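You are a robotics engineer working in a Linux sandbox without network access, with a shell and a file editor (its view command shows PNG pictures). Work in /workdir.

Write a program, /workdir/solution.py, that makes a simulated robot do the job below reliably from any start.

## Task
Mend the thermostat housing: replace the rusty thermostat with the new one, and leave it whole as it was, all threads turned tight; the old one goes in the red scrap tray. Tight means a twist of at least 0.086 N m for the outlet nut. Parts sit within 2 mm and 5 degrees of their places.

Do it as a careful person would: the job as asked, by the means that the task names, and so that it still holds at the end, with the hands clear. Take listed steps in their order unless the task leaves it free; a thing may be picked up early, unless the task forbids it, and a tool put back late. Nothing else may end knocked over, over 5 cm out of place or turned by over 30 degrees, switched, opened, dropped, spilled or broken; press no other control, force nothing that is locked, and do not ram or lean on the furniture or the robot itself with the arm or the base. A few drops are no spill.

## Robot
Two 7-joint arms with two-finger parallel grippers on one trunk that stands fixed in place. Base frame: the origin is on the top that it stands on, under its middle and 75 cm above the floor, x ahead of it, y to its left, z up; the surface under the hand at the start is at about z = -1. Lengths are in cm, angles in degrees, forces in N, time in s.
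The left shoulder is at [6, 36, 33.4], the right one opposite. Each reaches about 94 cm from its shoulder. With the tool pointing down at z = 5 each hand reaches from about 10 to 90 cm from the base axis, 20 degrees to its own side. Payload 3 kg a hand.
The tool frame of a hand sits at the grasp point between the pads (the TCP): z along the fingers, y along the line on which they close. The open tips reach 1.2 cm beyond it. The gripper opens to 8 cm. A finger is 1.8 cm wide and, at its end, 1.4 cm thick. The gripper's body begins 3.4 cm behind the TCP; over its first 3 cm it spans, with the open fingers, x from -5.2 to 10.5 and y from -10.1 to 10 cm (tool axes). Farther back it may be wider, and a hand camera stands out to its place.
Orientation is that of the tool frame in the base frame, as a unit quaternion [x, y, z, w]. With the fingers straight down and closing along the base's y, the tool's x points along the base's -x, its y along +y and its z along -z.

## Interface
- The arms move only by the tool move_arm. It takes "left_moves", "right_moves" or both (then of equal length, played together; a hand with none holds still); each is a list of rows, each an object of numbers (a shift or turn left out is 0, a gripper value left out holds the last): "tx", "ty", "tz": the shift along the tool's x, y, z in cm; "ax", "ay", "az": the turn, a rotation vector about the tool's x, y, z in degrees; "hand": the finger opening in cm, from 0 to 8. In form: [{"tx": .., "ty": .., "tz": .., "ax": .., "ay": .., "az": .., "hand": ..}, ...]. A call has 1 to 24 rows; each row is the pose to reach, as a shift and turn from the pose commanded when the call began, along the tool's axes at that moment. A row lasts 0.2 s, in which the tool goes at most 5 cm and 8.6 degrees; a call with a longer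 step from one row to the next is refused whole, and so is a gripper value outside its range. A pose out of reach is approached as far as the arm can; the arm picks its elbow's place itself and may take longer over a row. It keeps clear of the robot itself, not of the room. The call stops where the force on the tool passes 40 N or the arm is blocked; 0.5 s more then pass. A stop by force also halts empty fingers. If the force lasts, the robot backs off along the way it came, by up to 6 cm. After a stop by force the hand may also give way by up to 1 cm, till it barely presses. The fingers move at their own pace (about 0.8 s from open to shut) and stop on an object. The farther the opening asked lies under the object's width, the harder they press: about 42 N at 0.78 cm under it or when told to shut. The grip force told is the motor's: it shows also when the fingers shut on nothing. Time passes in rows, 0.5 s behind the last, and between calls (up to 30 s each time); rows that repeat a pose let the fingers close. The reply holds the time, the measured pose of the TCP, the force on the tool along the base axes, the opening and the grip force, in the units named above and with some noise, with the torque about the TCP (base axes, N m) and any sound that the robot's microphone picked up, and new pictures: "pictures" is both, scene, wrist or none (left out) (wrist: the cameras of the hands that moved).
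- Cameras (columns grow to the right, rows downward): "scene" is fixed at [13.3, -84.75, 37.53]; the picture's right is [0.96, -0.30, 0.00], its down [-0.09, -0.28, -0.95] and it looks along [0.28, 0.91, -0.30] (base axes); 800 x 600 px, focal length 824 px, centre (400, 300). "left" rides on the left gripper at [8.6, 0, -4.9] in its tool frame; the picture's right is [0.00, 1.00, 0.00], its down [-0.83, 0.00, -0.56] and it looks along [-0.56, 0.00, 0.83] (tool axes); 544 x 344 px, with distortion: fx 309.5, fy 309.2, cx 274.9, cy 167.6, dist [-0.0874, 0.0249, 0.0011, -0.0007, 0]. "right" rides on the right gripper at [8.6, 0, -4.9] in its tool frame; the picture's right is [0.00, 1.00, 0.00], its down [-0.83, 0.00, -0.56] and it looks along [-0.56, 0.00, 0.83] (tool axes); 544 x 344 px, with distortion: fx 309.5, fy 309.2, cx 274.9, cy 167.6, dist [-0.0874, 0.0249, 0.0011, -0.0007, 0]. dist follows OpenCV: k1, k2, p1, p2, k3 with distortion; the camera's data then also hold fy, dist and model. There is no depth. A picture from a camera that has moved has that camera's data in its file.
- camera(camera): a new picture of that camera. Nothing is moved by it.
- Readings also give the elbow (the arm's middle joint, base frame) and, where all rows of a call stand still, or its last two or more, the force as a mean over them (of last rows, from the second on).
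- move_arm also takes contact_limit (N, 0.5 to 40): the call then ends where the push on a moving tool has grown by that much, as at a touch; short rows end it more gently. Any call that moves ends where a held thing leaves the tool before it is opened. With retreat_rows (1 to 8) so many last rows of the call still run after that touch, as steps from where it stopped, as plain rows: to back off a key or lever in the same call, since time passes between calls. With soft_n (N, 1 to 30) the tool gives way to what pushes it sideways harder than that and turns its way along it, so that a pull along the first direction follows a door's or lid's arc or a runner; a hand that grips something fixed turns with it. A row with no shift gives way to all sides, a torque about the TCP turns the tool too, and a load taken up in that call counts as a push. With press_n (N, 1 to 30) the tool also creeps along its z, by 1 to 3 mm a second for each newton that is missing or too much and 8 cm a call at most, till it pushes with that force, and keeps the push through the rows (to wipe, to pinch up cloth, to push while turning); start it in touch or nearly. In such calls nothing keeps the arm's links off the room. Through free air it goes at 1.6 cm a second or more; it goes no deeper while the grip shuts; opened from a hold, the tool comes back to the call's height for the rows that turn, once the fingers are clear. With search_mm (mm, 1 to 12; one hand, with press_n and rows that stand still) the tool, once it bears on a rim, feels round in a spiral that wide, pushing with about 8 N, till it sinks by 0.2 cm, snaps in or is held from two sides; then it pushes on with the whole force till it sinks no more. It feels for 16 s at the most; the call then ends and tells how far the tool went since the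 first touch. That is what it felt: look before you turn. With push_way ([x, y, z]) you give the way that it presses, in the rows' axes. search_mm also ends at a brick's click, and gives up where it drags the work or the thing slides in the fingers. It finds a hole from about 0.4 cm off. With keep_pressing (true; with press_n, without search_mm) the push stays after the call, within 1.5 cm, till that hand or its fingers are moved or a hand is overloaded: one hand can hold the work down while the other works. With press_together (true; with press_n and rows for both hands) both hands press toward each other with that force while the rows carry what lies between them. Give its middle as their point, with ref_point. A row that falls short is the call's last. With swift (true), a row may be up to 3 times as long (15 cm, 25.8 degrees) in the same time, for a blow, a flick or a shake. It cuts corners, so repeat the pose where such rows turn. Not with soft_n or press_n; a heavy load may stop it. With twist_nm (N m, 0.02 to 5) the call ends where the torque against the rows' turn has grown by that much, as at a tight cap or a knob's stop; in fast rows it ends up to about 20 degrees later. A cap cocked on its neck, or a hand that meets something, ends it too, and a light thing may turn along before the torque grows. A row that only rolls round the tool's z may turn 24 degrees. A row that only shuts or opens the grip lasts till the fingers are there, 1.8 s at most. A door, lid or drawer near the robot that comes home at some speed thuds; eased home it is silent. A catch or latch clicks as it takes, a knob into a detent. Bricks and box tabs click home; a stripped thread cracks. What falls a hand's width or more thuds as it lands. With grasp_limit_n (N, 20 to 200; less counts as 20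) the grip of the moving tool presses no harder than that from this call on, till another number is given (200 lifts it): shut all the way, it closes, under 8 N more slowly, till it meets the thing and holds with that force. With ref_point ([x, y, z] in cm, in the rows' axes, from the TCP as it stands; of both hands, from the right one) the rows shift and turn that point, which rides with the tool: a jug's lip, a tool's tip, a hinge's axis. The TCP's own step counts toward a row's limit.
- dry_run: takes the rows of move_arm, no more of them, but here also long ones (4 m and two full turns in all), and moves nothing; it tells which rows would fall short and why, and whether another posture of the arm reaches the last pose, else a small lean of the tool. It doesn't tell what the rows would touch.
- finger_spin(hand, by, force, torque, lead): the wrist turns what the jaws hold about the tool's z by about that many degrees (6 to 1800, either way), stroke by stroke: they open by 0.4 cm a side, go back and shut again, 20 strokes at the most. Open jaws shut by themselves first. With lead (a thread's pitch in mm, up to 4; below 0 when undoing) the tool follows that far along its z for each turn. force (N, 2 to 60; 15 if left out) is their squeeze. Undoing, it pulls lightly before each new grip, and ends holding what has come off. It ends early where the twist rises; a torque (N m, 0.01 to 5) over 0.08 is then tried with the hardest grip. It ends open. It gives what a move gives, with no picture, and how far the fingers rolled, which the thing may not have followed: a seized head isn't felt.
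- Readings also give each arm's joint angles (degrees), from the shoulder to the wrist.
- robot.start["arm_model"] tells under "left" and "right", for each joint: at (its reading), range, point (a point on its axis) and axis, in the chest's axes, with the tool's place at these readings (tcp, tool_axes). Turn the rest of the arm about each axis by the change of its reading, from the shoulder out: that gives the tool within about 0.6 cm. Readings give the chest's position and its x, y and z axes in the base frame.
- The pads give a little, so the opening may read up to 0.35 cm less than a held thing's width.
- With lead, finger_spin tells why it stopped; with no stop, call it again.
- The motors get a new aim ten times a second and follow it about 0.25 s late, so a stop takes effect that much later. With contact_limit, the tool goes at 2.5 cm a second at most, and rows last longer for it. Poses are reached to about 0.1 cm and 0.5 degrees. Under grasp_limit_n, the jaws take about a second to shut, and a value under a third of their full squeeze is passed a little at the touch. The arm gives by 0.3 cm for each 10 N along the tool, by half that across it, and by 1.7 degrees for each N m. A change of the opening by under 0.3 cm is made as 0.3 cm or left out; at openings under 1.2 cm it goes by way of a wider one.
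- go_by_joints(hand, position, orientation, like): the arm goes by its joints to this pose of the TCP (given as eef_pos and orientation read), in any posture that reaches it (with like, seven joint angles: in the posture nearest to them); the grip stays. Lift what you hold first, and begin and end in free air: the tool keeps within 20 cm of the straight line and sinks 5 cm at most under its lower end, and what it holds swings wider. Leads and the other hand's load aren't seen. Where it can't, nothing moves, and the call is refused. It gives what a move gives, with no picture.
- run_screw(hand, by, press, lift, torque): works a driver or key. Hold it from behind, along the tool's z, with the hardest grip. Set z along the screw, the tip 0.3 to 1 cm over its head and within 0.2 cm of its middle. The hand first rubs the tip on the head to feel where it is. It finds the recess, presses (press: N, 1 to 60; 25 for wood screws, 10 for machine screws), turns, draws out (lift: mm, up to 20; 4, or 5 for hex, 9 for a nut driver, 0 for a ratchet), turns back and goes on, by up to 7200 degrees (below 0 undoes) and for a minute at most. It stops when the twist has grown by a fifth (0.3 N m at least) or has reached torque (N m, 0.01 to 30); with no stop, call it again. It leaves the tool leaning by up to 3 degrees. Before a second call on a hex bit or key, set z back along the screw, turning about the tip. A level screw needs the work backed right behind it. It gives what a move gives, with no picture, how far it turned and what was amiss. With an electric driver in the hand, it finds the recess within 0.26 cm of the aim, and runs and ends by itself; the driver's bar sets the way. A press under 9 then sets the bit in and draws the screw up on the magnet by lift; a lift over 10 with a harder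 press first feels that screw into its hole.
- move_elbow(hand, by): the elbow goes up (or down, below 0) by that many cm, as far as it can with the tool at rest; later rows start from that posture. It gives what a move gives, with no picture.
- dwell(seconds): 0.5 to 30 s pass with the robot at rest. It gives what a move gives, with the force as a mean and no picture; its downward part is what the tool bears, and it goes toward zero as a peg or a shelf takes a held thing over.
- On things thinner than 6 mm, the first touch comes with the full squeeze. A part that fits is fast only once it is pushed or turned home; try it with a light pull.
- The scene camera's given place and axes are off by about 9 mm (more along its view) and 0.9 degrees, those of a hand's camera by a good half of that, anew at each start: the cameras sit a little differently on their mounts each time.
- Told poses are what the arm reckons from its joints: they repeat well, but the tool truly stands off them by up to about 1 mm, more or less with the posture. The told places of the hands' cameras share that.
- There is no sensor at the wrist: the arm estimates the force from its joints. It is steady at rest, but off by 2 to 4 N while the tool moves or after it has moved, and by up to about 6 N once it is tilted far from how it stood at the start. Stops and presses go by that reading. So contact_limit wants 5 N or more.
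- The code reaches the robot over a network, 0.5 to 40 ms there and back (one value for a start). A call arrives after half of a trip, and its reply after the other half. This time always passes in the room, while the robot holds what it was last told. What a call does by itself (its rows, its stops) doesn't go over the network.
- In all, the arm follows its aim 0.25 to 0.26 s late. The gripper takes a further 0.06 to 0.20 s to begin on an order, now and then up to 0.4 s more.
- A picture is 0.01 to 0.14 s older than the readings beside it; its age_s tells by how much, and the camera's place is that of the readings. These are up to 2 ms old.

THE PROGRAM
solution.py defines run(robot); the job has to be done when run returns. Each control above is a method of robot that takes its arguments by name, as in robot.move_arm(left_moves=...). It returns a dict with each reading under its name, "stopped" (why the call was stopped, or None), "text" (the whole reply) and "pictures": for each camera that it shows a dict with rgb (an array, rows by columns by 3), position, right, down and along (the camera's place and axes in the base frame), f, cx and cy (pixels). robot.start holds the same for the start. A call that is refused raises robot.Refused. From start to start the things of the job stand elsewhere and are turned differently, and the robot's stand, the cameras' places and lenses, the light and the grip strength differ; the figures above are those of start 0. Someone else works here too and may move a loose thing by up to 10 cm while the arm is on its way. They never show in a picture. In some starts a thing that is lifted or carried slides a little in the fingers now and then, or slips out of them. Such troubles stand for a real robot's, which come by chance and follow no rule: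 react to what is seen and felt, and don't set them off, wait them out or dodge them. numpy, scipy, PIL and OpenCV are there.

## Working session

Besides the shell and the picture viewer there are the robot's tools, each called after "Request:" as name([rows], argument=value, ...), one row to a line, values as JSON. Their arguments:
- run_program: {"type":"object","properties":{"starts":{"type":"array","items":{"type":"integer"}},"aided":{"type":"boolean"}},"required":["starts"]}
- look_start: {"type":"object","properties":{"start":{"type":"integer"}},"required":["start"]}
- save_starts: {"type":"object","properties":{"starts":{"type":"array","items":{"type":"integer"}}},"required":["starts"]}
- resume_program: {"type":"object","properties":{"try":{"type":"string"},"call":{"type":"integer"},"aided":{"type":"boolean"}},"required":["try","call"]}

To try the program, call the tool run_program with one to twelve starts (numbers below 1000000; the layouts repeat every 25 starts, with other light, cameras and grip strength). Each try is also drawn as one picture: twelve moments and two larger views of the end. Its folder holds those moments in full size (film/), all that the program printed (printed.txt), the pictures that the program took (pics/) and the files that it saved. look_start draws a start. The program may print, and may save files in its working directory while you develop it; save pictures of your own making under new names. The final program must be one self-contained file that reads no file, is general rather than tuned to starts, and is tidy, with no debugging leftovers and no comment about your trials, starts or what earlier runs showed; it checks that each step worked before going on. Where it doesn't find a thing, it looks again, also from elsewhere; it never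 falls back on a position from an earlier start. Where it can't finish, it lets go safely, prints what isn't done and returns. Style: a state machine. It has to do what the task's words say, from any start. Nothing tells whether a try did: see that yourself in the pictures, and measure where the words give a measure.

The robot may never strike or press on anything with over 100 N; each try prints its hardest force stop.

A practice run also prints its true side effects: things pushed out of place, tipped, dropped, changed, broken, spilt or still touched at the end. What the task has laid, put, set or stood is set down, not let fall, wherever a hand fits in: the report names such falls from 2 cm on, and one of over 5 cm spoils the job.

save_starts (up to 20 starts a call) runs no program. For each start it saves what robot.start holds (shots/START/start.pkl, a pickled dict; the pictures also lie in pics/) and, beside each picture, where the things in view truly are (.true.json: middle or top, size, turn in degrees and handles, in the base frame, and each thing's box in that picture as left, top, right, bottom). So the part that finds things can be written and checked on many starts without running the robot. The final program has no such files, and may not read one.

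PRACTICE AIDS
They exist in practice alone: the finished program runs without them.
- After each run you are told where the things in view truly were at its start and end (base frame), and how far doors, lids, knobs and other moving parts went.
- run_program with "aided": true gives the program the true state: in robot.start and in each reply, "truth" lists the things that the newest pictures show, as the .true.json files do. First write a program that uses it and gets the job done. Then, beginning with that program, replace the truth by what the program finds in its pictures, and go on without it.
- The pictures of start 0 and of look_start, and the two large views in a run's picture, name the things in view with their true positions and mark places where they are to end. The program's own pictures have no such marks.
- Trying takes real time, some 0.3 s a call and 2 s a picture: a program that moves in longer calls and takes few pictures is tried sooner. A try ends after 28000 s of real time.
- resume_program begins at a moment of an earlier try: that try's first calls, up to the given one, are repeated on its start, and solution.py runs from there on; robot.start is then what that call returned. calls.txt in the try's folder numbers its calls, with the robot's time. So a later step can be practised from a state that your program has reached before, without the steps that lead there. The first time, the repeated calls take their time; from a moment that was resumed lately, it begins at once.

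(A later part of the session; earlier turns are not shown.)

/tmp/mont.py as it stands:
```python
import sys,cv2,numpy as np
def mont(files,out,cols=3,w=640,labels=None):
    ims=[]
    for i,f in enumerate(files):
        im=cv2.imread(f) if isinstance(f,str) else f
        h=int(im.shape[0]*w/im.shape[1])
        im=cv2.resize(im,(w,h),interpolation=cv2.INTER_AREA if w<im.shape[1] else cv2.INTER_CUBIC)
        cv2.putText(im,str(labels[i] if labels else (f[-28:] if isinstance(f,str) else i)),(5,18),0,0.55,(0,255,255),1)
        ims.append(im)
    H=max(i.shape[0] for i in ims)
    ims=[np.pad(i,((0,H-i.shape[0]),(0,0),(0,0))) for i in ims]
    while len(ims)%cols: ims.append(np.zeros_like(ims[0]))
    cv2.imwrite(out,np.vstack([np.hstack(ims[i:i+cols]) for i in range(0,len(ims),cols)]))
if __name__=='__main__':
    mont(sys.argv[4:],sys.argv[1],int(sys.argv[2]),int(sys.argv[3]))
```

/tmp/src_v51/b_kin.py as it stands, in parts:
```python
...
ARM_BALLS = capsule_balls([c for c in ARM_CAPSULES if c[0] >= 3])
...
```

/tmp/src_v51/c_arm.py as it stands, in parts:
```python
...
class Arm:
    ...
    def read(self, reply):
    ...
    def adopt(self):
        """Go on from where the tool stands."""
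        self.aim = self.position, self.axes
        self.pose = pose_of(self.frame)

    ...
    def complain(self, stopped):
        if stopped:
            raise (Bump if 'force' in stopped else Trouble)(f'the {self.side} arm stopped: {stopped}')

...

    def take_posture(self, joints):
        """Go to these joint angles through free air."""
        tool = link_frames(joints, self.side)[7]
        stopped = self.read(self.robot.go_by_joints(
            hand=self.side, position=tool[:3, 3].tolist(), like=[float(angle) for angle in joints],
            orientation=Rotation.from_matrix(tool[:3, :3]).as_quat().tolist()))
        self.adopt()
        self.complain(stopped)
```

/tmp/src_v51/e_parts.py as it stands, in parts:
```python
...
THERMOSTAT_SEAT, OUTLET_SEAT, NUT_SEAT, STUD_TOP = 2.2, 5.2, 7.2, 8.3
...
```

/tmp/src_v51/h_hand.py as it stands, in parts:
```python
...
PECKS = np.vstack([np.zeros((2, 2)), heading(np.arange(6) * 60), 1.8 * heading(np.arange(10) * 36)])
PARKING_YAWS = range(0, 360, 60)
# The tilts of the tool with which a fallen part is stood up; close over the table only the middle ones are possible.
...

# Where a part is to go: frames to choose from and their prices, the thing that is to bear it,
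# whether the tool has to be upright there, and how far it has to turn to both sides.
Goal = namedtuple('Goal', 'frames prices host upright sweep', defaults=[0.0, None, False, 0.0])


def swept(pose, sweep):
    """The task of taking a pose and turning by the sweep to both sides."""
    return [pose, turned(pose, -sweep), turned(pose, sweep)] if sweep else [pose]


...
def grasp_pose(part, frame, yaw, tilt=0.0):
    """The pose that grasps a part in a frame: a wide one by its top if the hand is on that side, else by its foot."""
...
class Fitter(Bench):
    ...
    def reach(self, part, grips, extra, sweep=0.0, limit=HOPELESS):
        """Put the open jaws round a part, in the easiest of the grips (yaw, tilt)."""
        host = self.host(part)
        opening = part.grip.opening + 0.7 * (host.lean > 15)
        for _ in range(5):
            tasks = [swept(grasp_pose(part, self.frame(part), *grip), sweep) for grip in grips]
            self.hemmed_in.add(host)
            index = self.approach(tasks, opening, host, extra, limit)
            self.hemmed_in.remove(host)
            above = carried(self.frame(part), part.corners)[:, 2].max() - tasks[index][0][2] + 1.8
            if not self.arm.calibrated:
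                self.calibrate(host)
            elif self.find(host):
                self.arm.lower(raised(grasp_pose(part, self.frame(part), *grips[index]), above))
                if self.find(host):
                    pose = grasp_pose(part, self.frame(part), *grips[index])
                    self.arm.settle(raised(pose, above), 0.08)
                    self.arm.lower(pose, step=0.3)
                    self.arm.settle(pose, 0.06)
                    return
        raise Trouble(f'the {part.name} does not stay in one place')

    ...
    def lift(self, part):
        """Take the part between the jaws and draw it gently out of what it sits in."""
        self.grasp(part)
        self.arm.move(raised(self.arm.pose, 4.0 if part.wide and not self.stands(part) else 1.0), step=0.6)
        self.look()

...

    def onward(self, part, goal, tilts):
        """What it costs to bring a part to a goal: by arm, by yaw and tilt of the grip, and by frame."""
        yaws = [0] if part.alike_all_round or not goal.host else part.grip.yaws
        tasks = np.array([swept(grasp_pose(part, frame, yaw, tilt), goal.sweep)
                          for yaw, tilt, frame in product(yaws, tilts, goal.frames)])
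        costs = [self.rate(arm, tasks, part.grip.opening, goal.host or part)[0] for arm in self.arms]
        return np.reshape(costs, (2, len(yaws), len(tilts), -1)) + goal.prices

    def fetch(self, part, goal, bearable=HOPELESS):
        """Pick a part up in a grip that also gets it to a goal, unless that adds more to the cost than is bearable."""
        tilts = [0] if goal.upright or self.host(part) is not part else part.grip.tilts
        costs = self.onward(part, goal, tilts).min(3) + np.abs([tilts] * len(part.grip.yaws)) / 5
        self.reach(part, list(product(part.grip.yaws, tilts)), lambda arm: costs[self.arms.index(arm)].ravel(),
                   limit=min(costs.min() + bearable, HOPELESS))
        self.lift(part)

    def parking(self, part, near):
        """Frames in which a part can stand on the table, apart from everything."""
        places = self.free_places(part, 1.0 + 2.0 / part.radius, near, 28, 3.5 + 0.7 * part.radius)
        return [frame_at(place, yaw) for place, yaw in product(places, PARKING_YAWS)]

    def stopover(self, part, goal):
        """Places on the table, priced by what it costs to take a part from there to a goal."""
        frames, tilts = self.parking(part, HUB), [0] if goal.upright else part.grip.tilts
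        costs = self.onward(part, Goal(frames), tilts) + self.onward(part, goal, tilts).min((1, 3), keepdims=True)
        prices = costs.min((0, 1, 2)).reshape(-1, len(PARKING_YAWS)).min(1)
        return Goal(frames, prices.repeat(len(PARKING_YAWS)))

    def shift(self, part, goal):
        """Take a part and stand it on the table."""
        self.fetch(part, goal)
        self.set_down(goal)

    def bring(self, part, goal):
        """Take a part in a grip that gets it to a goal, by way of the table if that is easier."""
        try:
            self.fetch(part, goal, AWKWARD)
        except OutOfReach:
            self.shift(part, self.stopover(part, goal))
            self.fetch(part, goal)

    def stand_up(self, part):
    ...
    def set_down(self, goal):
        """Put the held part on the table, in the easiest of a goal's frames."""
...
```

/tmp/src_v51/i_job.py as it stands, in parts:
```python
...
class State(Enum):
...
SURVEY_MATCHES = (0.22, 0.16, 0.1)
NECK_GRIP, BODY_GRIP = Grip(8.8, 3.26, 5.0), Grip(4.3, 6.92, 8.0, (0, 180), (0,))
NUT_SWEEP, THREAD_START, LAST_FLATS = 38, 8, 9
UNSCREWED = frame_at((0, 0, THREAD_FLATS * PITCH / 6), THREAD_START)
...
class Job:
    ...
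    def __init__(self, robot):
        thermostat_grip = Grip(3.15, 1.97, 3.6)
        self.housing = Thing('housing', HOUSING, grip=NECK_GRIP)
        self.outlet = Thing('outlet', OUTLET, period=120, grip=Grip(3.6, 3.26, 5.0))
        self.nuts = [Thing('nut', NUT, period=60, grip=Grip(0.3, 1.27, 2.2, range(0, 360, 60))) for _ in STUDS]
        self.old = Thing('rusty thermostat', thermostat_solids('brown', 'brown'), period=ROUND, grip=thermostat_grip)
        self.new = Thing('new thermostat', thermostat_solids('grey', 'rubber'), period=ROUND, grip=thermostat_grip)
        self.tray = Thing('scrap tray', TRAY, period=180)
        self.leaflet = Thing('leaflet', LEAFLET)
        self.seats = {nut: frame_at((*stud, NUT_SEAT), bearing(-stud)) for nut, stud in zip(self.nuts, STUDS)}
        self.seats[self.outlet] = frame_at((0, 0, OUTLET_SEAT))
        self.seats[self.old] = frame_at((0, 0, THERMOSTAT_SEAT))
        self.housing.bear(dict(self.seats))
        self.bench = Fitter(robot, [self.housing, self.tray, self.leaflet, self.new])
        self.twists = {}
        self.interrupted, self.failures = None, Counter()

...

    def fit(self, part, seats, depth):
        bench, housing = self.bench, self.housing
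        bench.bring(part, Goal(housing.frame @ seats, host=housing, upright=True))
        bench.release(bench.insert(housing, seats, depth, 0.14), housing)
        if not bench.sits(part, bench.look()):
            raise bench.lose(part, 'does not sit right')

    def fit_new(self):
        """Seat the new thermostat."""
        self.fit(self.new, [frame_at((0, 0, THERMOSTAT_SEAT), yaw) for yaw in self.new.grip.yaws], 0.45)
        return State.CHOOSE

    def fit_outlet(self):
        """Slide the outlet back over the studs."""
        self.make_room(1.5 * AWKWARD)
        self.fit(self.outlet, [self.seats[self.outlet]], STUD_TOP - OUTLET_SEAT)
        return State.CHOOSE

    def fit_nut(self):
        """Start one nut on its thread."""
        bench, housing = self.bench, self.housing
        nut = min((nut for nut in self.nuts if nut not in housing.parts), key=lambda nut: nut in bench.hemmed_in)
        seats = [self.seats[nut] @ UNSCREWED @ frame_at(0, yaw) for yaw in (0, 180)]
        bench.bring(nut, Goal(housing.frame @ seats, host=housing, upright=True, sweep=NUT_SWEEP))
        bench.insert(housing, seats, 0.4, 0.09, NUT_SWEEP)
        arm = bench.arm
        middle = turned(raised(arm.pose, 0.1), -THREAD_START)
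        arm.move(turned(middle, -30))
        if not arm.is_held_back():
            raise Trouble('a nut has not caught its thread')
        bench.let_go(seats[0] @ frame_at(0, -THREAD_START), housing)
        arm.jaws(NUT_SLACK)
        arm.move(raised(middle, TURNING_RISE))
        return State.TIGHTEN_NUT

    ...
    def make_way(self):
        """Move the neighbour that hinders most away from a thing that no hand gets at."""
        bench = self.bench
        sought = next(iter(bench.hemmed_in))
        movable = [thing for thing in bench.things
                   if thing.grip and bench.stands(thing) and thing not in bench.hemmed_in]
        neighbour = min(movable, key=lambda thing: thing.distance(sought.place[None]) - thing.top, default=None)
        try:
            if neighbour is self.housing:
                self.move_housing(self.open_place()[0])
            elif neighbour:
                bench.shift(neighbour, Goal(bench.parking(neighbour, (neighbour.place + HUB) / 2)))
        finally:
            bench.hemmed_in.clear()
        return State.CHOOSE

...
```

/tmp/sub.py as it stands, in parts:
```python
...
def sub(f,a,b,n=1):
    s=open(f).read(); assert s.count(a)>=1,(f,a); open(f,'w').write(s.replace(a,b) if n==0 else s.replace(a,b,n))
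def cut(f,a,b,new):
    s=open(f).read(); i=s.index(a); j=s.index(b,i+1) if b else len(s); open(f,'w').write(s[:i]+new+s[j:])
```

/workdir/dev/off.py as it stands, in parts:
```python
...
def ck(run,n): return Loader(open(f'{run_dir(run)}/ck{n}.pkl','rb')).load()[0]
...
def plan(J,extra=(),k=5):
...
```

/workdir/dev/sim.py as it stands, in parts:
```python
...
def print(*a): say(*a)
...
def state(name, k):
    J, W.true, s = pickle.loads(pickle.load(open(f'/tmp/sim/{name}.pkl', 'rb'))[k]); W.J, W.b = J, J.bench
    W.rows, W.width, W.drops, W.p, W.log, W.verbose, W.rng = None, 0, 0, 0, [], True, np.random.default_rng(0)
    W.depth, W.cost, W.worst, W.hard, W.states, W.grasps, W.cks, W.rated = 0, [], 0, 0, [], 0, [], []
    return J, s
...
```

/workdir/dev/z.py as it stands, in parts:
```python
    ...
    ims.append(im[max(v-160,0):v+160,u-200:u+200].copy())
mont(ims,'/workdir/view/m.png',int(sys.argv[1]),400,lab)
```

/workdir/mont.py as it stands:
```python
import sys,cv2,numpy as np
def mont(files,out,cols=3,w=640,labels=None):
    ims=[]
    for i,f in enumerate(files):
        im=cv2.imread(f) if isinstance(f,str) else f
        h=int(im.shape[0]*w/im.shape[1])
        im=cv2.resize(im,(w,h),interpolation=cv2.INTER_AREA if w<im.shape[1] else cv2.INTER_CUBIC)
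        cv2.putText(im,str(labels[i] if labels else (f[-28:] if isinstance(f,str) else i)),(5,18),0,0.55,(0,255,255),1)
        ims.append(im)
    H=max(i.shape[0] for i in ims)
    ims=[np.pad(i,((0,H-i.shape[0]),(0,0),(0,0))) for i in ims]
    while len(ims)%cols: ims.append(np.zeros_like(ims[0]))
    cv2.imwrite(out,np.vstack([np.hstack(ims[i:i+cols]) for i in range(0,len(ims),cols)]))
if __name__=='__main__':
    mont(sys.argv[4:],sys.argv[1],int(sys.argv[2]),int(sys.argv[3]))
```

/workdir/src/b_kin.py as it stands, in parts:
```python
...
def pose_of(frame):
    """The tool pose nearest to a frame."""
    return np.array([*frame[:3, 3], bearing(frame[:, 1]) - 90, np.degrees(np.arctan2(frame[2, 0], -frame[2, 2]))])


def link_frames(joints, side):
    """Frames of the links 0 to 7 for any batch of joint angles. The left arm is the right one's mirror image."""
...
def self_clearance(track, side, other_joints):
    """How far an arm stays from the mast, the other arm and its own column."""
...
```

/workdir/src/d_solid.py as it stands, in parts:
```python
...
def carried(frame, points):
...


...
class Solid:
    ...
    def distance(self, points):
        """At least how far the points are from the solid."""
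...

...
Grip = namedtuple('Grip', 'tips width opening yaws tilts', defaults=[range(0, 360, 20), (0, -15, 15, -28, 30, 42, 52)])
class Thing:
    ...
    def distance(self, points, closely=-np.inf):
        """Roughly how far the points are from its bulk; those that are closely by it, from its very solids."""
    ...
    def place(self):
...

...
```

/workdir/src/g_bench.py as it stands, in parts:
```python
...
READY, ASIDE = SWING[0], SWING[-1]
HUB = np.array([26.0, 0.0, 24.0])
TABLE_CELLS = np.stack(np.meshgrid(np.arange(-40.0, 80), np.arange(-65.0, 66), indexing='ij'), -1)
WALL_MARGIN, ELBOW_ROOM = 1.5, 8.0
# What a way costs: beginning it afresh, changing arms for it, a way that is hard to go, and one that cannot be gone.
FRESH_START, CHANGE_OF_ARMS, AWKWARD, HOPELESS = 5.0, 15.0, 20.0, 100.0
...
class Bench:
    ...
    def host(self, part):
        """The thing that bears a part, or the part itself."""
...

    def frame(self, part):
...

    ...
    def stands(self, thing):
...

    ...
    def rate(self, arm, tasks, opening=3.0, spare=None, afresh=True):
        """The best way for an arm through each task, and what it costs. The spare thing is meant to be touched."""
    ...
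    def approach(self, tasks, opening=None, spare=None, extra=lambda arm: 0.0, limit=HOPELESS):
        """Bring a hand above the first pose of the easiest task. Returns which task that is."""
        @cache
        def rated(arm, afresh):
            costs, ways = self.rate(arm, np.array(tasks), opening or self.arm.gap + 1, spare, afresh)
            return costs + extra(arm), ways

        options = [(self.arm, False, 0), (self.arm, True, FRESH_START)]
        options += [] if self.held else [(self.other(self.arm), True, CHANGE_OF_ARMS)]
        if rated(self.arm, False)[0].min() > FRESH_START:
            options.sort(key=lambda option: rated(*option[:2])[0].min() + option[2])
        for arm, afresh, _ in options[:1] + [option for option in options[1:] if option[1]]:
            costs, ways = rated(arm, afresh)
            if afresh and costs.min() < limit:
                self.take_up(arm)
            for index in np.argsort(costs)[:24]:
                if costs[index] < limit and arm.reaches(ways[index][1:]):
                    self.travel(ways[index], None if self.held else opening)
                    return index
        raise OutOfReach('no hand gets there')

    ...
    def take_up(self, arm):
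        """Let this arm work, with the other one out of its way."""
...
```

```bash
cd /workdir && sed -n '362,370p;395,399p' runs/051_start519/calls.txt | cut -c1-330; grep -il "refus" runs/0[3-5]*/calls.txt; grep -v "dry:" runs/051_start501/log.txt | awk '$1>=327 && $1<=386' | cut -c1-170 | grep -v "^[A-Z]"; grep -h "tumble outlet" runs/*/log.txt | cut -c1-150 | head;  grep -v "dry:" runs/051_start516/log.txt | grep -B4 -A5 "TROUBLE.*fell short" | cut -c1-150 | head -30
```

```text
362 710.6 s move_arm
363 710.6 s camera
364 712.6 s move_arm
365 712.6 s camera
366 722.3 s move_arm
367 724.0 s move_arm
368 724.1 s dry_run
369 724.1 s dry_run
370 724.1 s dry_run
395 738.2 s move_arm
396 738.2 s dry_run
397 738.2 s dry_run
398 738.2 s dry_run
399 738.2 s dry_run
 327    650   likely_places rusty thermostat 3 [ 43.4  -28.5    0.94] [ 48.82 -30.96  -4.48] [ 48.82 -22.58  -1.53] [ 37.97 -26.52   7.84] true ([43.4, -28.1, 2.1], 65)
 327    650   tumble rusty thermostat 0.89 at [ 43.4  -28.5    0.94] [ 41.67 -28.55   1.3 ] lean 65.73 way 15.04 err [0.11 0.04 0.05] -0.4 tilt 65
 327    650  stand_up ========= cpu 40
 327    650    take_up left
 333    666   approach left [ 45.28 -27.58  10.71  15.04 -22.  ] cost l22 l22 r18 l4 q [ 69.  50.  -9.  79. -19.  48.  91.]
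 334    666   sees rusty thermostat True 0.75 [ 41.66 -28.58   1.3 ] -17.12 err [ 0.1  -0.01  0.05] -0.1 tilt 65
 336    668   sees rusty thermostat True 0.82 [ 41.59 -28.53   1.3 ] -18.56 err [ 0.04 -0.01  0.05] 0.4 tilt 65
 339    670   settle [-0.06 -0.02  0.06] [-0.06 -0.25] F [-0.1  0.3  0. ]
 343    675   settle [-0.04 -0.02  0.07] [-0.04 -0.26] F [-2.8 -1.5  3.5]
 345    677   grasp rusty thermostat 1.98 43.7 [3.95 0.   0.04] F [0.4 0.8 1.9]
 347    679   check_hold rusty thermostat 0.97 gap 1.98 fit [ 3.95 -0.02  0.02] [-0.1  0.7 -0.6] hold [3.95 0.   0.04]  err [0.14 0.13 0.12] -0.5 tilt 66
 350    692   approach left [ 40.91 -36.68   8.54  60.    15.  ] cost l24 l6 l21 q [ 60.  63.   4.  58.  12.  51. 114.]
 351    692   check_hold rusty thermostat 0.97 gap 1.98 fit [ 3.96 -0.03  0.01] [ 0.2  0.4 -0.6] hold [3.95 0.   0.04]  err [ 0.09  0.13 -0.  ] 0.3 tilt 102
 353    695   check_hold rusty thermostat 0.94 gap 1.98 fit [ 3.96 -0.03  0.03] [ 0.2  0.3 -0.6] hold [3.95 0.   0.04]  err [0.12 0.19 0.02] 0.2 tilt 102
 354    697   go [0.07 0.04 0.06] F [ 1.2 -0.4  4.5] 1.98
 357    700   TROUBLE in stand_up the rusty thermostat was put down askew
 357    700  recover ========= cpu 53
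 359    702  search ========= cpu 53
 359    702    take_up left
 365    713   approach left [ 36.51 -25.87  21.91 -80.     0.  ] cost l14 l1 r2 l15 q [ 61.  31.   4.  91.  -2.  58. -15.]
 370    716   approach left [  43.89  -34.18   21.91 -130.      0.  ] cost l0 q [ 58.  62.  10.  38.  -9.  81. -66.]
 372    717    TROUBLE in approach no hand gets there l101 l103 r2
 372    717   sees rusty thermostat True 0.66 [ 40.3  -40.03  -0.09] -120.25 err [ 0.3   0.37 -0.11] -0.2 tilt 65
 372    717  scrap_old ========= cpu 54
 372    717    take_up left
 378    735   approach left [ 40.3  -40.03  10.71  59.75  42.  ] cost l2 r2 l1 l3 r2 l2 q [56. 63.  8. 60. 45. 44. 89.]
 379    735    spot rusty thermostat 0.15 [ 40.24 -40.22  -0.09] -121.77 0.0 err [ 0.24  0.18 -0.11] 0.2 tilt 65
 379    735   sees rusty thermostat False 0.18 [ 40.3  -40.03  -0.09] -120.25 err [ 0.3   0.37 -0.11] -0.2 tilt 65
 382    741   approach left [ 34.24 -27.03  21.91 -65.     0.  ] cost l3 l1 r2 q [64. 31.  2. 91. -2. 57.  2.]
 384    742    spot rusty thermostat 0.27 [ 40.16 -39.92  -0.09] -120.28 0.0 err [ 0.16  0.48 -0.11] -0.3 tilt 65
 384    742   sees rusty thermostat False 0.39 [ 40.3  -40.03  -0.09] -120.25 err [ 0.3   0.37 -0.11] -0.2 tilt 65
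 557    960   tumble outlet 0.29 at [ 25.66 -18.92   3.73] [ 26.15 -20.33   1.64] lean 84.77 way 104.14 err [-0.7  -3.28 -7.07] -35.7 tilt 0
 572    982   tumble outlet 0.84 at [ 26.13 -14.93   4.87] [ 26.14 -14.97   4.83] lean 0.14 way -179.16 err [ 0.04 -2.16 -0.07] 0.1 tilt 0
 706   1121   tumble outlet 0.47 at [13.89 28.61 -1.06] [15.39 29.26  1.59] lean 92.29 way 175.26 err [-11.13  17.84  -7.26] 14.6 tilt 0
 721   1142   tumble outlet 0.86 at [23.05 12.94  4.47] [22.99 12.93  4.46] lean 0.13 way 148.2 err [ 0.02  2.11 -0.04] 0.3 tilt 0
 380    683   tumble outlet 0.43 at [ 13.46 -29.9   -1.95] [ 14.34 -30.61  -2.76] lean 52.74 way -178.22 err [-12.51 -17.78  -7.98] -8.7 tilt 0
 395    704   tumble outlet 0.86 at [ 23.99 -14.96   4.3 ] [ 23.95 -15.     4.32] lean 0.1 way -62.05 err [-0.31 -2.07  0.02] 0.4 tilt 0
 314    625   tumble outlet 0.37 at [14.22 28.04 -0.53] [15.59 29.08  1.76] lean 95.53 way 172.4 err [-11.62  15.52  -7.05] -14.1 tilt 0
 329    647   tumble outlet 0.87 at [24.02 13.08  4.26] [24.05 13.06  4.24] lean 0.07 way 124.42 err [ 0.03  0.06 -0.06] 0.2 tilt 0
 384    713   tumble outlet 0.84 at [22.8   5.21 -0.53] [22.63  5.09  1.71] lean 49.54 way -59.49 err [ 1.53 -0.46 -1.4 ] 10.5 tilt 50
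 320    816   tumble outlet 0.84 at [23.41 -7.22  8.62] [25.05 -5.66  5.95] lean 31.02 way -138.25 err [-1.86 -0.54 -1.02] -2.9 tilt 31
 574   1042  fit_new ========= cpu 108
 574   1042    TROUBLE in approach no hand gets there l1 r128 l105 l164 r232
 578   1066   approach left [  18.33  -28.18   10.69 -162.23  -15.  ] cost l1 r1 l1 r128 l1 r1 l15 l19 r16 q [ 54.  38.  25. 105.   1.  40. -89.]
 579   1066   sees new thermostat True 0.88 [ 18.22 -28.14  -0.11] -142.09 err [-0.18  0.06 -0.03] -0.1 tilt 0
 580   1068   TROUBLE in fit_new the left arm stopped: fell short
FIT_NEW: the left arm stopped: fell short
 580   1068  recover ========= cpu 124
 582   1070  fit_new ========= cpu 124
 582   1070    TROUBLE in approach no hand gets there l1 r128 l168 l164 r234
 582   1070    take_up left
--
 630   1156   settle [ 0.07  0.05 -0.05] [0.53 0.12] F [-1.2  0.  -1.2]
 632   1157   grasp new thermostat 1.98 38.3 [ 1.1  -0.    4.47] F [-0.9  0.   1.1]
 634   1158   check_hold new thermostat 1.0 gap 1.98 fit [1.11 0.01 4.38] [ 0.2 -0.3  0.1] hold [ 1.1  -0.    4.47]  err [-0.19 -0.01 -0.01] -0.0 tilt
 634   1158    take_up left
 635   1161     TROUBLE in take_up the left arm stopped: fell short l128 l19 l125
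FIT_NEW: the left arm stopped: fell short
 635   1161  recover ========= cpu 145
 637   1162   check_hold new thermostat 1.0 gap 1.98 fit [ 1.15 -0.01  4.47] [-0.1  1.1 -0. ] hold [ 1.1  -0.    4.47]  err [-0.11 -0.06 -0.03] -0.0 t
 637   1162    take_up left
 645   1186   approach left [  31.09    9.     13.79 -180.    -14.97] cost l128 l19 l124 q [  72.   -4.  -28.  155.   14.   40. -147.]
```

```bash
cd /workdir && export OMP_NUM_THREADS=1 OPENBLAS_NUM_THREADS=1 && cat > /tmp/a.py <<'E'
exec(open('dev/off.py').read())
for n in (349,392,421,450):
    J=ck('051_start519',n); a=J.bench.arm; print(n,a.side,a.joints,a.pose)
print(pose_of(link_frames(READY,'right')[7]))
J=ck('051_start519',392); a=J.bench.arm
for q in np.linspace(a.joints,READY,9):
    T=link_frames(q,'right'); own,c=self_clearance(q[None],'right',ASIDE); print(q.round(),T[7][:3,3],T[7][:3,2],own,(c[0][:,2]-ARM_BALLS[:,4]).min(),(c[0][:,0]+ARM_BALLS[:,4]).max())
E
python /tmp/a.py
```

```text
349 right [  75.3   -3.2  -30.2  164.3   -5.7   18.6 -189.5] [ 30.25 -10.19  10.75 240.     0.  ]
392 right [ -41.3  -31.    97.6  138.8 -164.   -32.6   66.5] [  27.12   -9.74   17.14 -200.82   22.66]
421 right [   3.8   -7.4   44.3  138.  -164.1  -32.5  -23.7] [  27.24   -6.22   23.48 -119.96   16.04]
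450 right [   4.7   -6.8   42.9  137.8 -163.3  -32.8  -28.4] [  27.26   -6.15   23.44 -116.48   15.92]
[27.59  1.4  37.68 60.   -0.  ]
[ -41.  -31.   98.  139. -164.  -33.   66.] [27.12 -9.69 17.14] [ 0.36 -0.13 -0.92] [9.1] 19.129832017649154 35.46740139706185
[ -29.  -30.   85.  138. -144.  -20.   58.] [27.1   0.57 20.05] [ 0.46  0.24 -0.85] [10.23] 19.142727540057713 33.74215623588224
[ -16.  -29.   73.  138. -123.   -8.   50.] [28.13  8.83 27.05] [ 0.59  0.47 -0.65] [11.87] 22.54527815266684 33.370756968548385
[  -3.  -28.   61.  137. -102.    5.   42.] [30.21 12.96 35.74] [ 0.72  0.52 -0.45] [12.82] 28.834753259045595 33.49951563896238
[  9. -26.  49. 137. -82.  17.  33.] [33.04 12.69 42.91] [ 0.83  0.42 -0.37] [14.15] 35.390839933757626 33.99242743880747
[ 22. -25.  37. 136. -62.  30.  25.] [35.62  9.5  46.13] [ 0.85  0.24 -0.46] [17.3] 39.814955147391075 37.221835272167354
[ 35. -24.  24. 136. -41.  42.  17.] [36.31  5.58 44.98] [ 0.73  0.1  -0.68] [16.56] 41.29854991204599 39.69918068525386
[ 47. -23.  12. 135. -20.  55.   8.] [33.7   2.67 41.18] [ 0.43  0.02 -0.9 ] [16.68] 40.95846100809176 39.89775295161865
[ 60. -22.   0. 135.   0.  67.   0.] [27.59  1.4  37.68] [ 0.  0. -1.] [18.35] 40.97960390698627 37.25970392456188
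```

```bash
cd /workdir && export OMP_NUM_THREADS=1 OPENBLAS_NUM_THREADS=1 && cat > /tmp/e.py <<'E'
exec(open('/tmp/sub.py').read())
# staged joint moves
cut('src/c_arm.py','''    def take_posture''',None,'''    def take_posture(self, joints):
        """Go to these joint angles through free air, in stages if they are far off."""
        for stage in np.linspace(self.joints, joints, 2 + int(abs(joints - self.joints)[:6].max() / 110))[1:]:
            tool = link_frames(stage, self.side)[7]
            stopped = self.read(self.robot.go_by_joints(
                hand=self.side, position=tool[:3, 3].tolist(), like=stage.tolist(),
                orientation=Rotation.from_matrix(tool[:3, :3]).as_quat().tolist()))
            self.adopt()
            self.complain(stopped)
''')
sub('src/g_bench.py','''                self.take_up(arm)
            for index''','''                self.take_up(arm)
                rated.cache_clear()
                costs, ways = rated(arm, False)
            for index''')
sub('src/h_hand.py','''            self.hemmed_in.add(host)
            index = self.approach(tasks, opening, host, extra, limit)
            self.hemmed_in.remove(host)
''','''            self.hemmed_in.discard(host)
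            try:
                index = self.approach(tasks, opening, host, extra, limit)
            except OutOfReach:
                self.hemmed_in.add(host)
                raise
''')
sub('src/h_hand.py','''        tilts = [0] if goal.upright or self.host(part) is not part else part.grip.tilts
''','''        sunk = carried(self.frame(part), part.corners)[:, 2].max() < self.host(part).top - 0.5
        tilts = [0] if goal.upright or sunk else part.grip.tilts
''')
sub('src/i_job.py','''NECK_GRIP, BODY_GRIP = Grip(8.8, 3.26, 5.0), Grip(4.3, 6.92, 8.0, (0, 180), (0,))
''','''OUTLET_GRIP = Grip(3.6, 3.26, 5.0, tilts=(0, -15, 15, -28, 30))
NECK_GRIP, BODY_GRIP = OUTLET_GRIP._replace(tips=8.8), Grip(4.3, 6.92, 8.0, range(0, 360, 60), (0,))
''')
sub('src/i_job.py','grip=Grip(3.6, 3.26, 5.0))','grip=OUTLET_GRIP)')
cut('src/i_job.py','''        """Move the neighbour that hinders''','''        try:
            if neighbour is''','''        """Move the neighbour that hinders most away from a thing that no hand gets at; after a failure, the next."""
        bench = self.bench
        sought = next(iter(bench.hemmed_in))
        movable = [thing for thing in bench.things
                   if thing.grip and bench.stands(thing) and thing not in bench.hemmed_in]
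        movable.sort(key=lambda thing: thing.distance(sought.place[None]) - thing.top)
        neighbour = movable and movable[self.failures[State.MAKE_WAY] % len(movable)]
''')
E
python /tmp/e.py; python dev/sim.py wide 0 4,21,45 & python dev/sim.py wide 0 69,93; wait; sed -n '/^FIT_NUT$/,$p' /tmp/sim/same1_58.txt | cut -c1-120 | head -60
```

```text
69 L22 OK g15 d0 worst 31 hard 2 cpu 16 
4 L4 OK g16 d0 worst 19 hard 0 cpu 21 [1x FIT_OUTLET: no hand gets there] 
93 L22 OK g16 d0 worst 34 hard 1 cpu 19 [1x FIT_OUTLET: no hand gets there] 
21 L22 FAIL g12 d0 worst 28 hard 0 cpu 55 [9x SCRAP_OLD: no hand gets there] 
45 L22 OK g16 d0 worst 22 hard 0 cpu 21 [1x FIT_OUTLET: no hand gets there] 
FIT_NUT
  go left [  26.   -2.    1. -120.    0.] c=8 top=13 l3 r12 l8 l7 r14
  grasp nut
  go left [  28.  -12.    9. -126.    0.] c=4 top=13 l4
TIGHTEN_NUT
FIT_NUT
  oor reach l3 r229 l128 l124 r227
  oor reach l5 r3 l3 r229 l1 r1 l102 l124 r126
FIT_NUT: no hand gets there
RECOVER
MAKE_WAY
  go left [  25.  -16.   10. -134.  -15.] c=1 top=16 l3 r3 l2 r2 l0 l1 r2
  grasp housing
  go left [  37.   29.   10. -184.  -15.] c=9 top=24 l9 l17
FIT_NUT
  oor reach l229 r123 l8 l1 r227
  oor reach l1 r3 l229 r123 l1 r1 l8 l1 r2
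FIT_NUT: no hand gets there
RECOVER
MAKE_WAY
  take_up left
  go left [30.  3.  1.  0.  0.] c=8 top=38 l1 r2 l16 l7 r2 l3
  grasp nut
  go left [ 28. -21.   1.  -0.  -0.] c=3 top=4 l3
FIT_NUT
  oor reach l229 r123 l2 l1 r227
  oor reach l1 r2 l229 r123 l1 r1 l2 l1 r2
FIT_NUT: no hand gets there
RECOVER
MAKE_WAY
  go left [ 28. -21.   1.  -0.   0.] c=0 top=9 l1 r1 l0
  grasp nut
  go left [ 28. -21.   1.   0.  -0.] c=1 top=3 l1
FIT_NUT
  oor reach l229 r123 l2 l1 r227
  oor reach l1 r2 l229 r123 l1 r1 l2 l1 r2
FIT_NUT: no hand gets there
RECOVER
MAKE_WAY
  go left [ 28. -21.   1.  -0.   0.] c=0 top=9 l1 r1 l0
  grasp nut
  go left [ 28. -21.   1.   0.   0.] c=1 top=3 l1
FIT_NUT
  oor reach l229 r123 l2 l1 r227
  oor reach l1 r2 l229 r123 l1 r1 l2 l1 r2
FIT_NUT: no hand gets there
RECOVER
MAKE_WAY
  go left [ 28. -21.   1.  -0.   0.] c=0 top=9 l1 r1 l0
  grasp nut
  go left [ 28. -21.   1.   0.  -0.] c=1 top=3 l1
FIT_NUT
  oor reach l229 r123 l2 l1 r227
  oor reach l1 r2 l229 r123 l1 r1 l2 l1 r2
FIT_NUT: no hand gets there
RECOVER
MAKE_WAY
  go left [ 28. -21.   1.   0.   0.] c=0 top=9 l1 r1 l0
  grasp nut
  go left [ 28. -21.   1.   0.  -0.] c=1 top=3 l1
```

```bash
cd /workdir && export OMP_NUM_THREADS=1 OPENBLAS_NUM_THREADS=1 && sed -n '/^UNDO_NUT$/,$p' /tmp/sim/wide0_21.txt | cut -c1-120 | head -36; echo; sed -n '/^REMOVE_OUTLET$/,/^FIT_NUT/p' /tmp/sim/wide0_45.txt | cut -c1-120; cat > dev/sv.py <<'E'
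import sys; A=sys.argv[1:]; sys.argv=sys.argv[:1]
exec(open('/workdir/dev/sim.py').read())
ims=[]
for a in A:
    name,k=a.split(':')
    C=[pickle.loads(c) for c in pickle.load(open(f'/tmp/sim/{name}.pkl','rb'))]
    J=next(c[0] for c in C if c[2]==k) if k.isupper() else C[int(k)][0]
    im=plan(J,k=4).copy(); cv2.putText(im,a,(5,15),0,.5,(255,255,255)); ims.append(im)
while len(ims)%3: ims.append(ims[0]*0)
cv2.imwrite('/workdir/view/m.png',np.vstack([np.hstack(ims[i:i+3]) for i in range(0,len(ims),3)]))
E
python dev/sv.py wide0_21:SCRAP_OLD wide0_45:FIT_OUTLET wide0_4:FIT_OUTLET
```

```text
UNDO_NUT
  go left [  19.  -20.    8. -117.    0.] c=6 top=13 l3 r129 l6 l7 r228
  grasp nut
  go left [  37.  -33.    1. -240.    0.] c=18 top=13 l18 l27
UNDO_NUT
  go left [ 26. -15.   8.   3.   0.] c=13 top=13 l3 r129 l7 l3 r129
  grasp nut
  go left [  32.  -27.    1. -180.    0.] c=21 top=13 l21 l27
UNDO_NUT
  go left [ 19. -11.   8. -57.   0.] c=4 top=13 l3 r129 l3
  grasp nut
  go left [ 19.  -3.   1. -60.  -0.] c=28 top=13 l28 l41
REMOVE_OUTLET
  go left [ 21. -15.   9. -17.  30.] c=2 top=13 l3 r2 l1 l1 r2
  grasp outlet
  go left [ 31.  33.   4. -20.  30.] c=14 top=24 l14 l22
SCRAP_OLD
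  oor reach l21 r1 l7 l1 r227
  oor reach l7 r3 l2 r1 l102 r9 l7 l1 r227
SCRAP_OLD: no hand gets there
RECOVER
MAKE_WAY
  go left [19. -3.  1. 60. 15.] c=28 top=12 l14 r7 l24 l22 r14
  grasp nut
  go left [ 26.  21.   1. 120.  15.] c=26 top=7 l26 l34
SCRAP_OLD
  oor reach l21 r1 l128 l1 r227
  oor reach l7 r3 l2 r1 l102 r9 l128 l1 r227
SCRAP_OLD: no hand gets there
RECOVER
MAKE_WAY
  take_up left
  go left [ 32. -27.   1.   0.   0.] c=8 top=38 l11 r3 l128 l8 r29 l229 l8
  grasp nut
  go left [ 42. -36.   1.   0.   0.] c=23 top=7 l23 l37
SCRAP_OLD

REMOVE_OUTLET
  take_up left
  go left [ 24. -13.   9. -59.  30.] c=2 top=38 l3 r3 l8 l1 r2 l9 l1
  grasp outlet
  go left [33. 34.  4.  0. 30.] c=13 top=24 l13 l20
SCRAP_OLD
  oor reach l31 r2 l5 l1 r128
  go left [ 24. -13.   6.   1.   0.] c=5 top=24 l3 r2 l2 r1 l11 r2 l5 l1 r128
  grasp rusty thermostat
  go left [  40.  -34.    4. -120.    0.] c=13 top=13 l13 l28
  go left [  40.  -34.    4. -160.   15.] c=6 top=7 l2 r1 l4 l4 r3
  grasp rusty thermostat
  go left [ 18.   7.   4. -36.  15.] c=19 top=13 l19 l20
FIT_NEW
  oor reach l1 r128 l126 l182 r228
  take_up right
  go right [ 24. -39.   4.  -2.  42.] c=7 top=38 l11 r2 l1 r128 l3 r2 l4 l4 r3 l2 r3
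  oor views r227 r128 l104
  take_up right
  go right [ 36. -44.  23. 160.   0.] c=7 top=38 r9 r2 l102 r7 r2
  go right [ 37. -39.  23. 180.   0.] c=1 top=23 r1 r2 l1
  take_up right
  go right [ 24. -39.   4.  -2.  42.] c=7 top=38 r12 r3 l4 r5 r3
  grasp new thermostat
  go right [ 27.   0.   4. 120.  42.] c=20 top=13 r5 r20
  take_up left
  go left [ 27.   0.   4. -40.   0.] c=10 top=38 l1 r128 r10 r10 l10 r2 l10
  grasp new thermostat
  go left [ 24. -13.   6. -59.  -0.] c=4 top=13 l4
FIT_OUTLET
  oor reach l2 r6 l1 r128 l227 l228 r125
  oor reach l102 r3 l1 r128 l9 r3 l5 l5 r5
FIT_OUTLET: no hand gets there
RECOVER
MAKE_WAY
  go left [ 24. -13.   5. -59.   0.] c=0 top=13 l2 r2 l1 r17 l0
  grasp housing
  go left [ 25. -11.   5. -59.  -0.] c=1 top=6 l1
FIT_OUTLET
  oor reach l2 r2 l1 r17 l227 l228 r125
  go left [33. 34.  4.  0. 30.] c=5 top=24 l16 r3 l1 r17 l9 r3 l5 l5 r5
  grasp outlet
  go left [ 26.  24.   4. -60.  30.] c=14 top=10 l4 l25
  take_up right
  go right [ 26.  24.   4. 100.   0.] c=3 top=38 l1 r17 l227 l227 r3 l7 r3
  grasp outlet
  go right [ 25. -11.   9. 101.   0.] c=21 top=13 r21 r32
FIT_NUT
```

View /workdir/view/m.png

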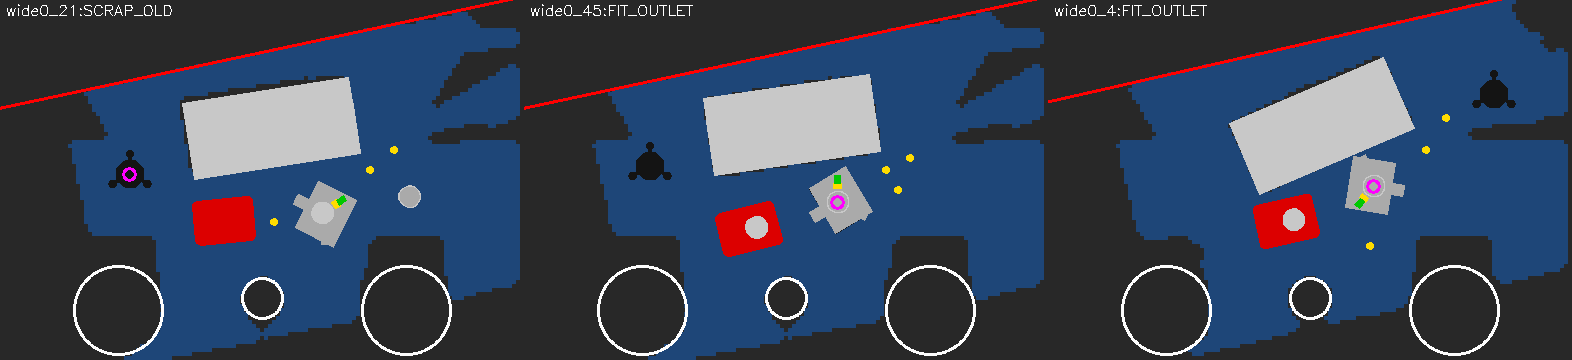

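```bash
cd /workdir && export OMP_NUM_THREADS=1 OPENBLAS_NUM_THREADS=1 && cat > /tmp/e.py <<'E'
exec(open('/tmp/sub.py').read())
H,G,I='src/h_hand.py','src/g_bench.py','src/i_job.py'
cut(H,'# Where a part is to go','def swept','''# Where a part is to go: frames to choose from and their prices, the thing that is to bear it,
# how far the tool may be tilted there, and how far it has to turn to both sides.
Goal = namedtuple('Goal', 'frames prices host tilt sweep', defaults=[0.0, None, 90, 0.0])


''')
sub(H,'''PARKING_YAWS =''','''# How far the tool may be tilted where it reaches down between the studs.
SUNK_TILT = 15
PARKING_YAWS =''')
cut(H,'''    def onward''','''    def parking''','''    def onward(self, part, goal):
        """What it costs to bring a part to a goal: by arm, by yaw and tilt of the grip, and by frame."""
        yaws = [0] if part.alike_all_round or not goal.host else part.grip.yaws
        tilts = np.array(part.grip.tilts)
        allowed = abs(tilts) <= goal.tilt
        tasks = np.array([swept(grasp_pose(part, frame, yaw, tilt), goal.sweep)
                          for yaw, tilt, frame in product(yaws, tilts[allowed], goal.frames)])
        costs = np.full((2, len(yaws), len(tilts), len(goal.frames)), HOPELESS)
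        rated = [self.rate(arm, tasks, part.grip.opening, goal.host or part)[0] for arm in self.arms]
        costs[:, :, allowed] = np.reshape(rated, costs[:, :, allowed].shape)
        return costs + goal.prices + abs(tilts[:, None]) / (2 if goal.tilt < 90 else 5)

    def fetch(self, part, goal, bearable=HOPELESS):
        """Pick a part up in a grip that also gets it to a goal, unless that adds more to the cost than is bearable."""
        grips = np.array(list(product(part.grip.yaws, part.grip.tilts)))
        sunk = carried(self.frame(part), part.corners)[:, 2].max() < self.host(part).top - 0.5
        costs = np.array([np.resize(cost, len(grips)) for cost in self.onward(part, goal).min(3)])
        costs += HOPELESS * sunk * (abs(grips[:, 1]) > SUNK_TILT)
        self.reach(part, grips, lambda arm: costs[self.arms.index(arm)], limit=min(costs.min() + bearable, HOPELESS))
        self.lift(part)

''')
cut(H,'''        frames, tilts = self.parking(part, HUB)''','''        prices = costs.min((0, 1, 2))''','''        frames = self.parking(part, HUB)
        costs = self.onward(part, Goal(frames)) + self.onward(part, goal).min((1, 3), keepdims=True)
''')
sub(H,'''            self.shift(part, self.stopover(part, goal))
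            self.fetch(part, goal)
''','''            stopover = self.stopover(part, goal)
            with suppress(OutOfReach):
                self.fetch(part, stopover)
            if self.held:
                self.set_down(stopover)
            self.fetch(part, goal)
''')
sub(I,'def fit(self, part, seats, depth):','def fit(self, part, seats, depth, tilt):')
sub(I,'Goal(housing.frame @ seats, host=housing, upright=True))','Goal(housing.frame @ seats, host=housing, tilt=tilt))')
sub(I,'for yaw in self.new.grip.yaws], 0.45)','for yaw in self.new.grip.yaws], 0.45, SUNK_TILT)')
sub(I,'STUD_TOP - OUTLET_SEAT)','STUD_TOP - OUTLET_SEAT, max(OUTLET_GRIP.tilts))')
sub(I,'upright=True, sweep','tilt=0, sweep')
sub(G,'ELBOW_ROOM = 1.5, 8.0','ELBOW_ROOM = 1.5, 5.0')
E
python /tmp/e.py; python dev/sim.py wide 0 4,21,45 & python dev/sim.py wide 0 69,93; python dev/sim.py same 0 8,28,35,74; wait; for s in 4 21 45 69 93; do sed -n '/^REMOVE_OUTLET$/,/^FIT_NUT/p' /tmp/sim/wide0_$s.txt | cut -c1-110 | grep -v "take_up\|oor views"; done | head -90
```

```text
4 L4 OK g13 d0 worst 19 hard 0 cpu 16 
69 L22 OK g14 d0 worst 25 hard 0 cpu 20 
21 L22 OK g11 d0 worst 28 hard 0 cpu 12 
93 L22 OK g14 d0 worst 22 hard 0 cpu 16 
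45 L22 OK g13 d0 worst 22 hard 0 cpu 15 
8 L9 OK g11 d0 worst 34 hard 1 cpu 12 
28 L4 OK g13 d0 worst 17 hard 0 cpu 15 
35 L12 OK g13 d0 worst 18 hard 0 cpu 16 
74 L2 OK g10 d0 worst 16 hard 0 cpu 7 
REMOVE_OUTLET
  go right [ 28. -16.  10.  41.  15.] c=3 top=38 l102 r2 l2 l1 r2 l19 r2
  go right [ 26. -27.  32.  80.   0.] c=14 top=32 r14 r12 l2
  go right [ 35. -19.  18. 160.   0.] c=4 top=38 r12 r1 l2 r13 r1
  go right [ 32. -14.  14. 210.   0.] c=4 top=18 r2
  go right [ 28. -16.  10. 201. -15.] c=4 top=14 r4 r2 l1
  grasp outlet
  go right [ 51. -46.   5. 120. -15.] c=8 top=14 r8 r19
SCRAP_OLD
  go right [ 28. -16.   6. -19.  15.] c=4 top=11 l1 r1 r4 r2 l1
  grasp rusty thermostat
  go right [20.  4.  5. 63. 15.] c=18 top=38 r127 r18 r228 r18
FIT_NEW
  oor reach l1 r3 r3 r3 l3
  go right [ 28. -36.   4.  38.  42.] c=3 top=24 l3 r2 l1 r3 l3 r2 r3 r3 l3
  grasp new thermostat
  go right [18. -7.  4. 60. 42.] c=19 top=14 r13 r25
  go right [ 18.  -7.   4. 120.  15.] c=6 top=24 l1 r3 r6 r5 l3
  grasp new thermostat
  go right [ 28. -16.   6.  81.  15.] c=9 top=14 r7 r18
FIT_OUTLET
  go right [ 51. -46.   5. -40.  15.] c=7 top=24 l2 r7 l1 r2 r6 r2 l102
  grasp outlet
  go right [ 28. -16.  10.  41.  15.] c=5 top=14 r5 r17
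FIT_NUT
REMOVE_OUTLET
  go left [ 21. -15.   9. -17.  30.] c=2 top=13 l3 r2 l1 l1 r2
  grasp outlet
  go left [ 31.  33.   4. -20.  30.] c=14 top=24 l14 l22
SCRAP_OLD
  go left [ 21. -15.   6. -17.  15.] c=6 top=24 l2 r1 l6 l1 r2
  grasp rusty thermostat
  go left [ 19.   8.   4. -25.  15.] c=6 top=13 l6 l18
FIT_NEW
  oor reach l1 r18 l5 l4 r3
  go left [ 25. -37.   4.  18.  42.] c=6 top=24 l2 r3 l1 r18 l2 r3 l5 l4 r3
  grasp new thermostat
  go left [ 29. -33.   4.   0.  42.] c=5 top=7 l5 l20
  go left [  29.  -33.    4. -280.   15.] c=7 top=38 l1 r18 l0 l3 r3 l3 l3
  grasp new thermostat
  go left [  21.  -15.    6. -217.   15.] c=10 top=13 l10 l17
FIT_OUTLET
  go left [31. 33.  4.  0. 30.] c=4 top=38 l3 r129 l1 r2 l8 l4 r6 l3 l4
  grasp outlet
  go left [ 21. -15.   9.   3.  30.] c=9 top=24 l9 l16
FIT_NUT
REMOVE_OUTLET
  go left [ 24. -13.   9. -59.  30.] c=2 top=38 l3 r3 l8 l1 r2 l9 l1
  grasp outlet
  go left [33. 34.  4.  0. 30.] c=13 top=24 l13 l20
SCRAP_OLD
  go left [ 24. -13.   6.   1.  15.] c=5 top=24 l2 r1 l4 l1 r2
  grasp rusty thermostat
  go left [ 18.   7.   4. -36.  15.] c=7 top=13 l7 l20
FIT_NEW
  oor reach l1 r4 l4 l4 r3
  go left [ 24. -39.   4.  18.  52.] c=4 top=24 l3 r2 l1 r4 l3 r2 l4 l4 r3
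  grasp new thermostat
  go left [ 22.  26.   4. -60.  52.] c=12 top=13 l3 l20
  go right [ 22.  26.   4. 120. -15.] c=3 top=38 l1 r4 l1 l3 r3 l2 r3
  go right [21. 19. 17. 80.  0.] c=2 top=17 r2 r1 l3
  go right [ 25.  23.  13. 130.   0.] c=3 top=17 r0
  go right [ 26.  26.  13. 180.   0.] c=6 top=13 r3 r2 l2
  go right [ 22.  26.   4. 160. -15.] c=6 top=13 r6 r3 l3
  grasp new thermostat
  go right [ 24. -13.   6. 221. -15.] c=11 top=13 r11 r21
FIT_OUTLET
  go left [33. 34.  4.  0. 15.] c=12 top=38 l2 r6 l1 r2 r9 r5 l5 r6 l5
  grasp outlet
  go left [ 24. -13.   9. -59.  15.] c=18 top=24 l18 l15
FIT_NUT
REMOVE_OUTLET
  go left [ 26. -15.   9. -48.  30.] c=2 top=38 l3 r1 l7 l1 r2 l10 l1
  grasp outlet
  go left [  23.   15.    4. -100.   30.] c=6 top=14 l6 l19
SCRAP_OLD
  go left [ 26. -15.   6. -88.  15.] c=1 top=10 l3 r4 l1 l1 r2
  grasp rusty thermostat
  go left [ 13.   4.   4. -30.  15.] c=15 top=13 l15 l28
FIT_NEW
  oor reach l1 r4 l5 l5 r3
  go left [  25.  -36.    4. -122.  -28.] c=17 top=10 l1 r2 l1 r4 l1 r2 l5 l5 r3
  grasp new thermostat
  go left [  25.   -1.    4. -120.  -28.] c=21 top=38 l8 l21 l13 l21
  go left [ 25.  -1.   4. -80.   0.] c=2 top=10 l1 r4 l1
  grasp new thermostat
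  go left [ 26. -15.   6.  -8.  -0.] c=6 top=13 l4 l17
FIT_OUTLET
  go left [  23.   15.    4. -100.   30.] c=2 top=38 l2 r15 l1 r2 l8 l2 r1 l2 l2
  grasp outlet
```

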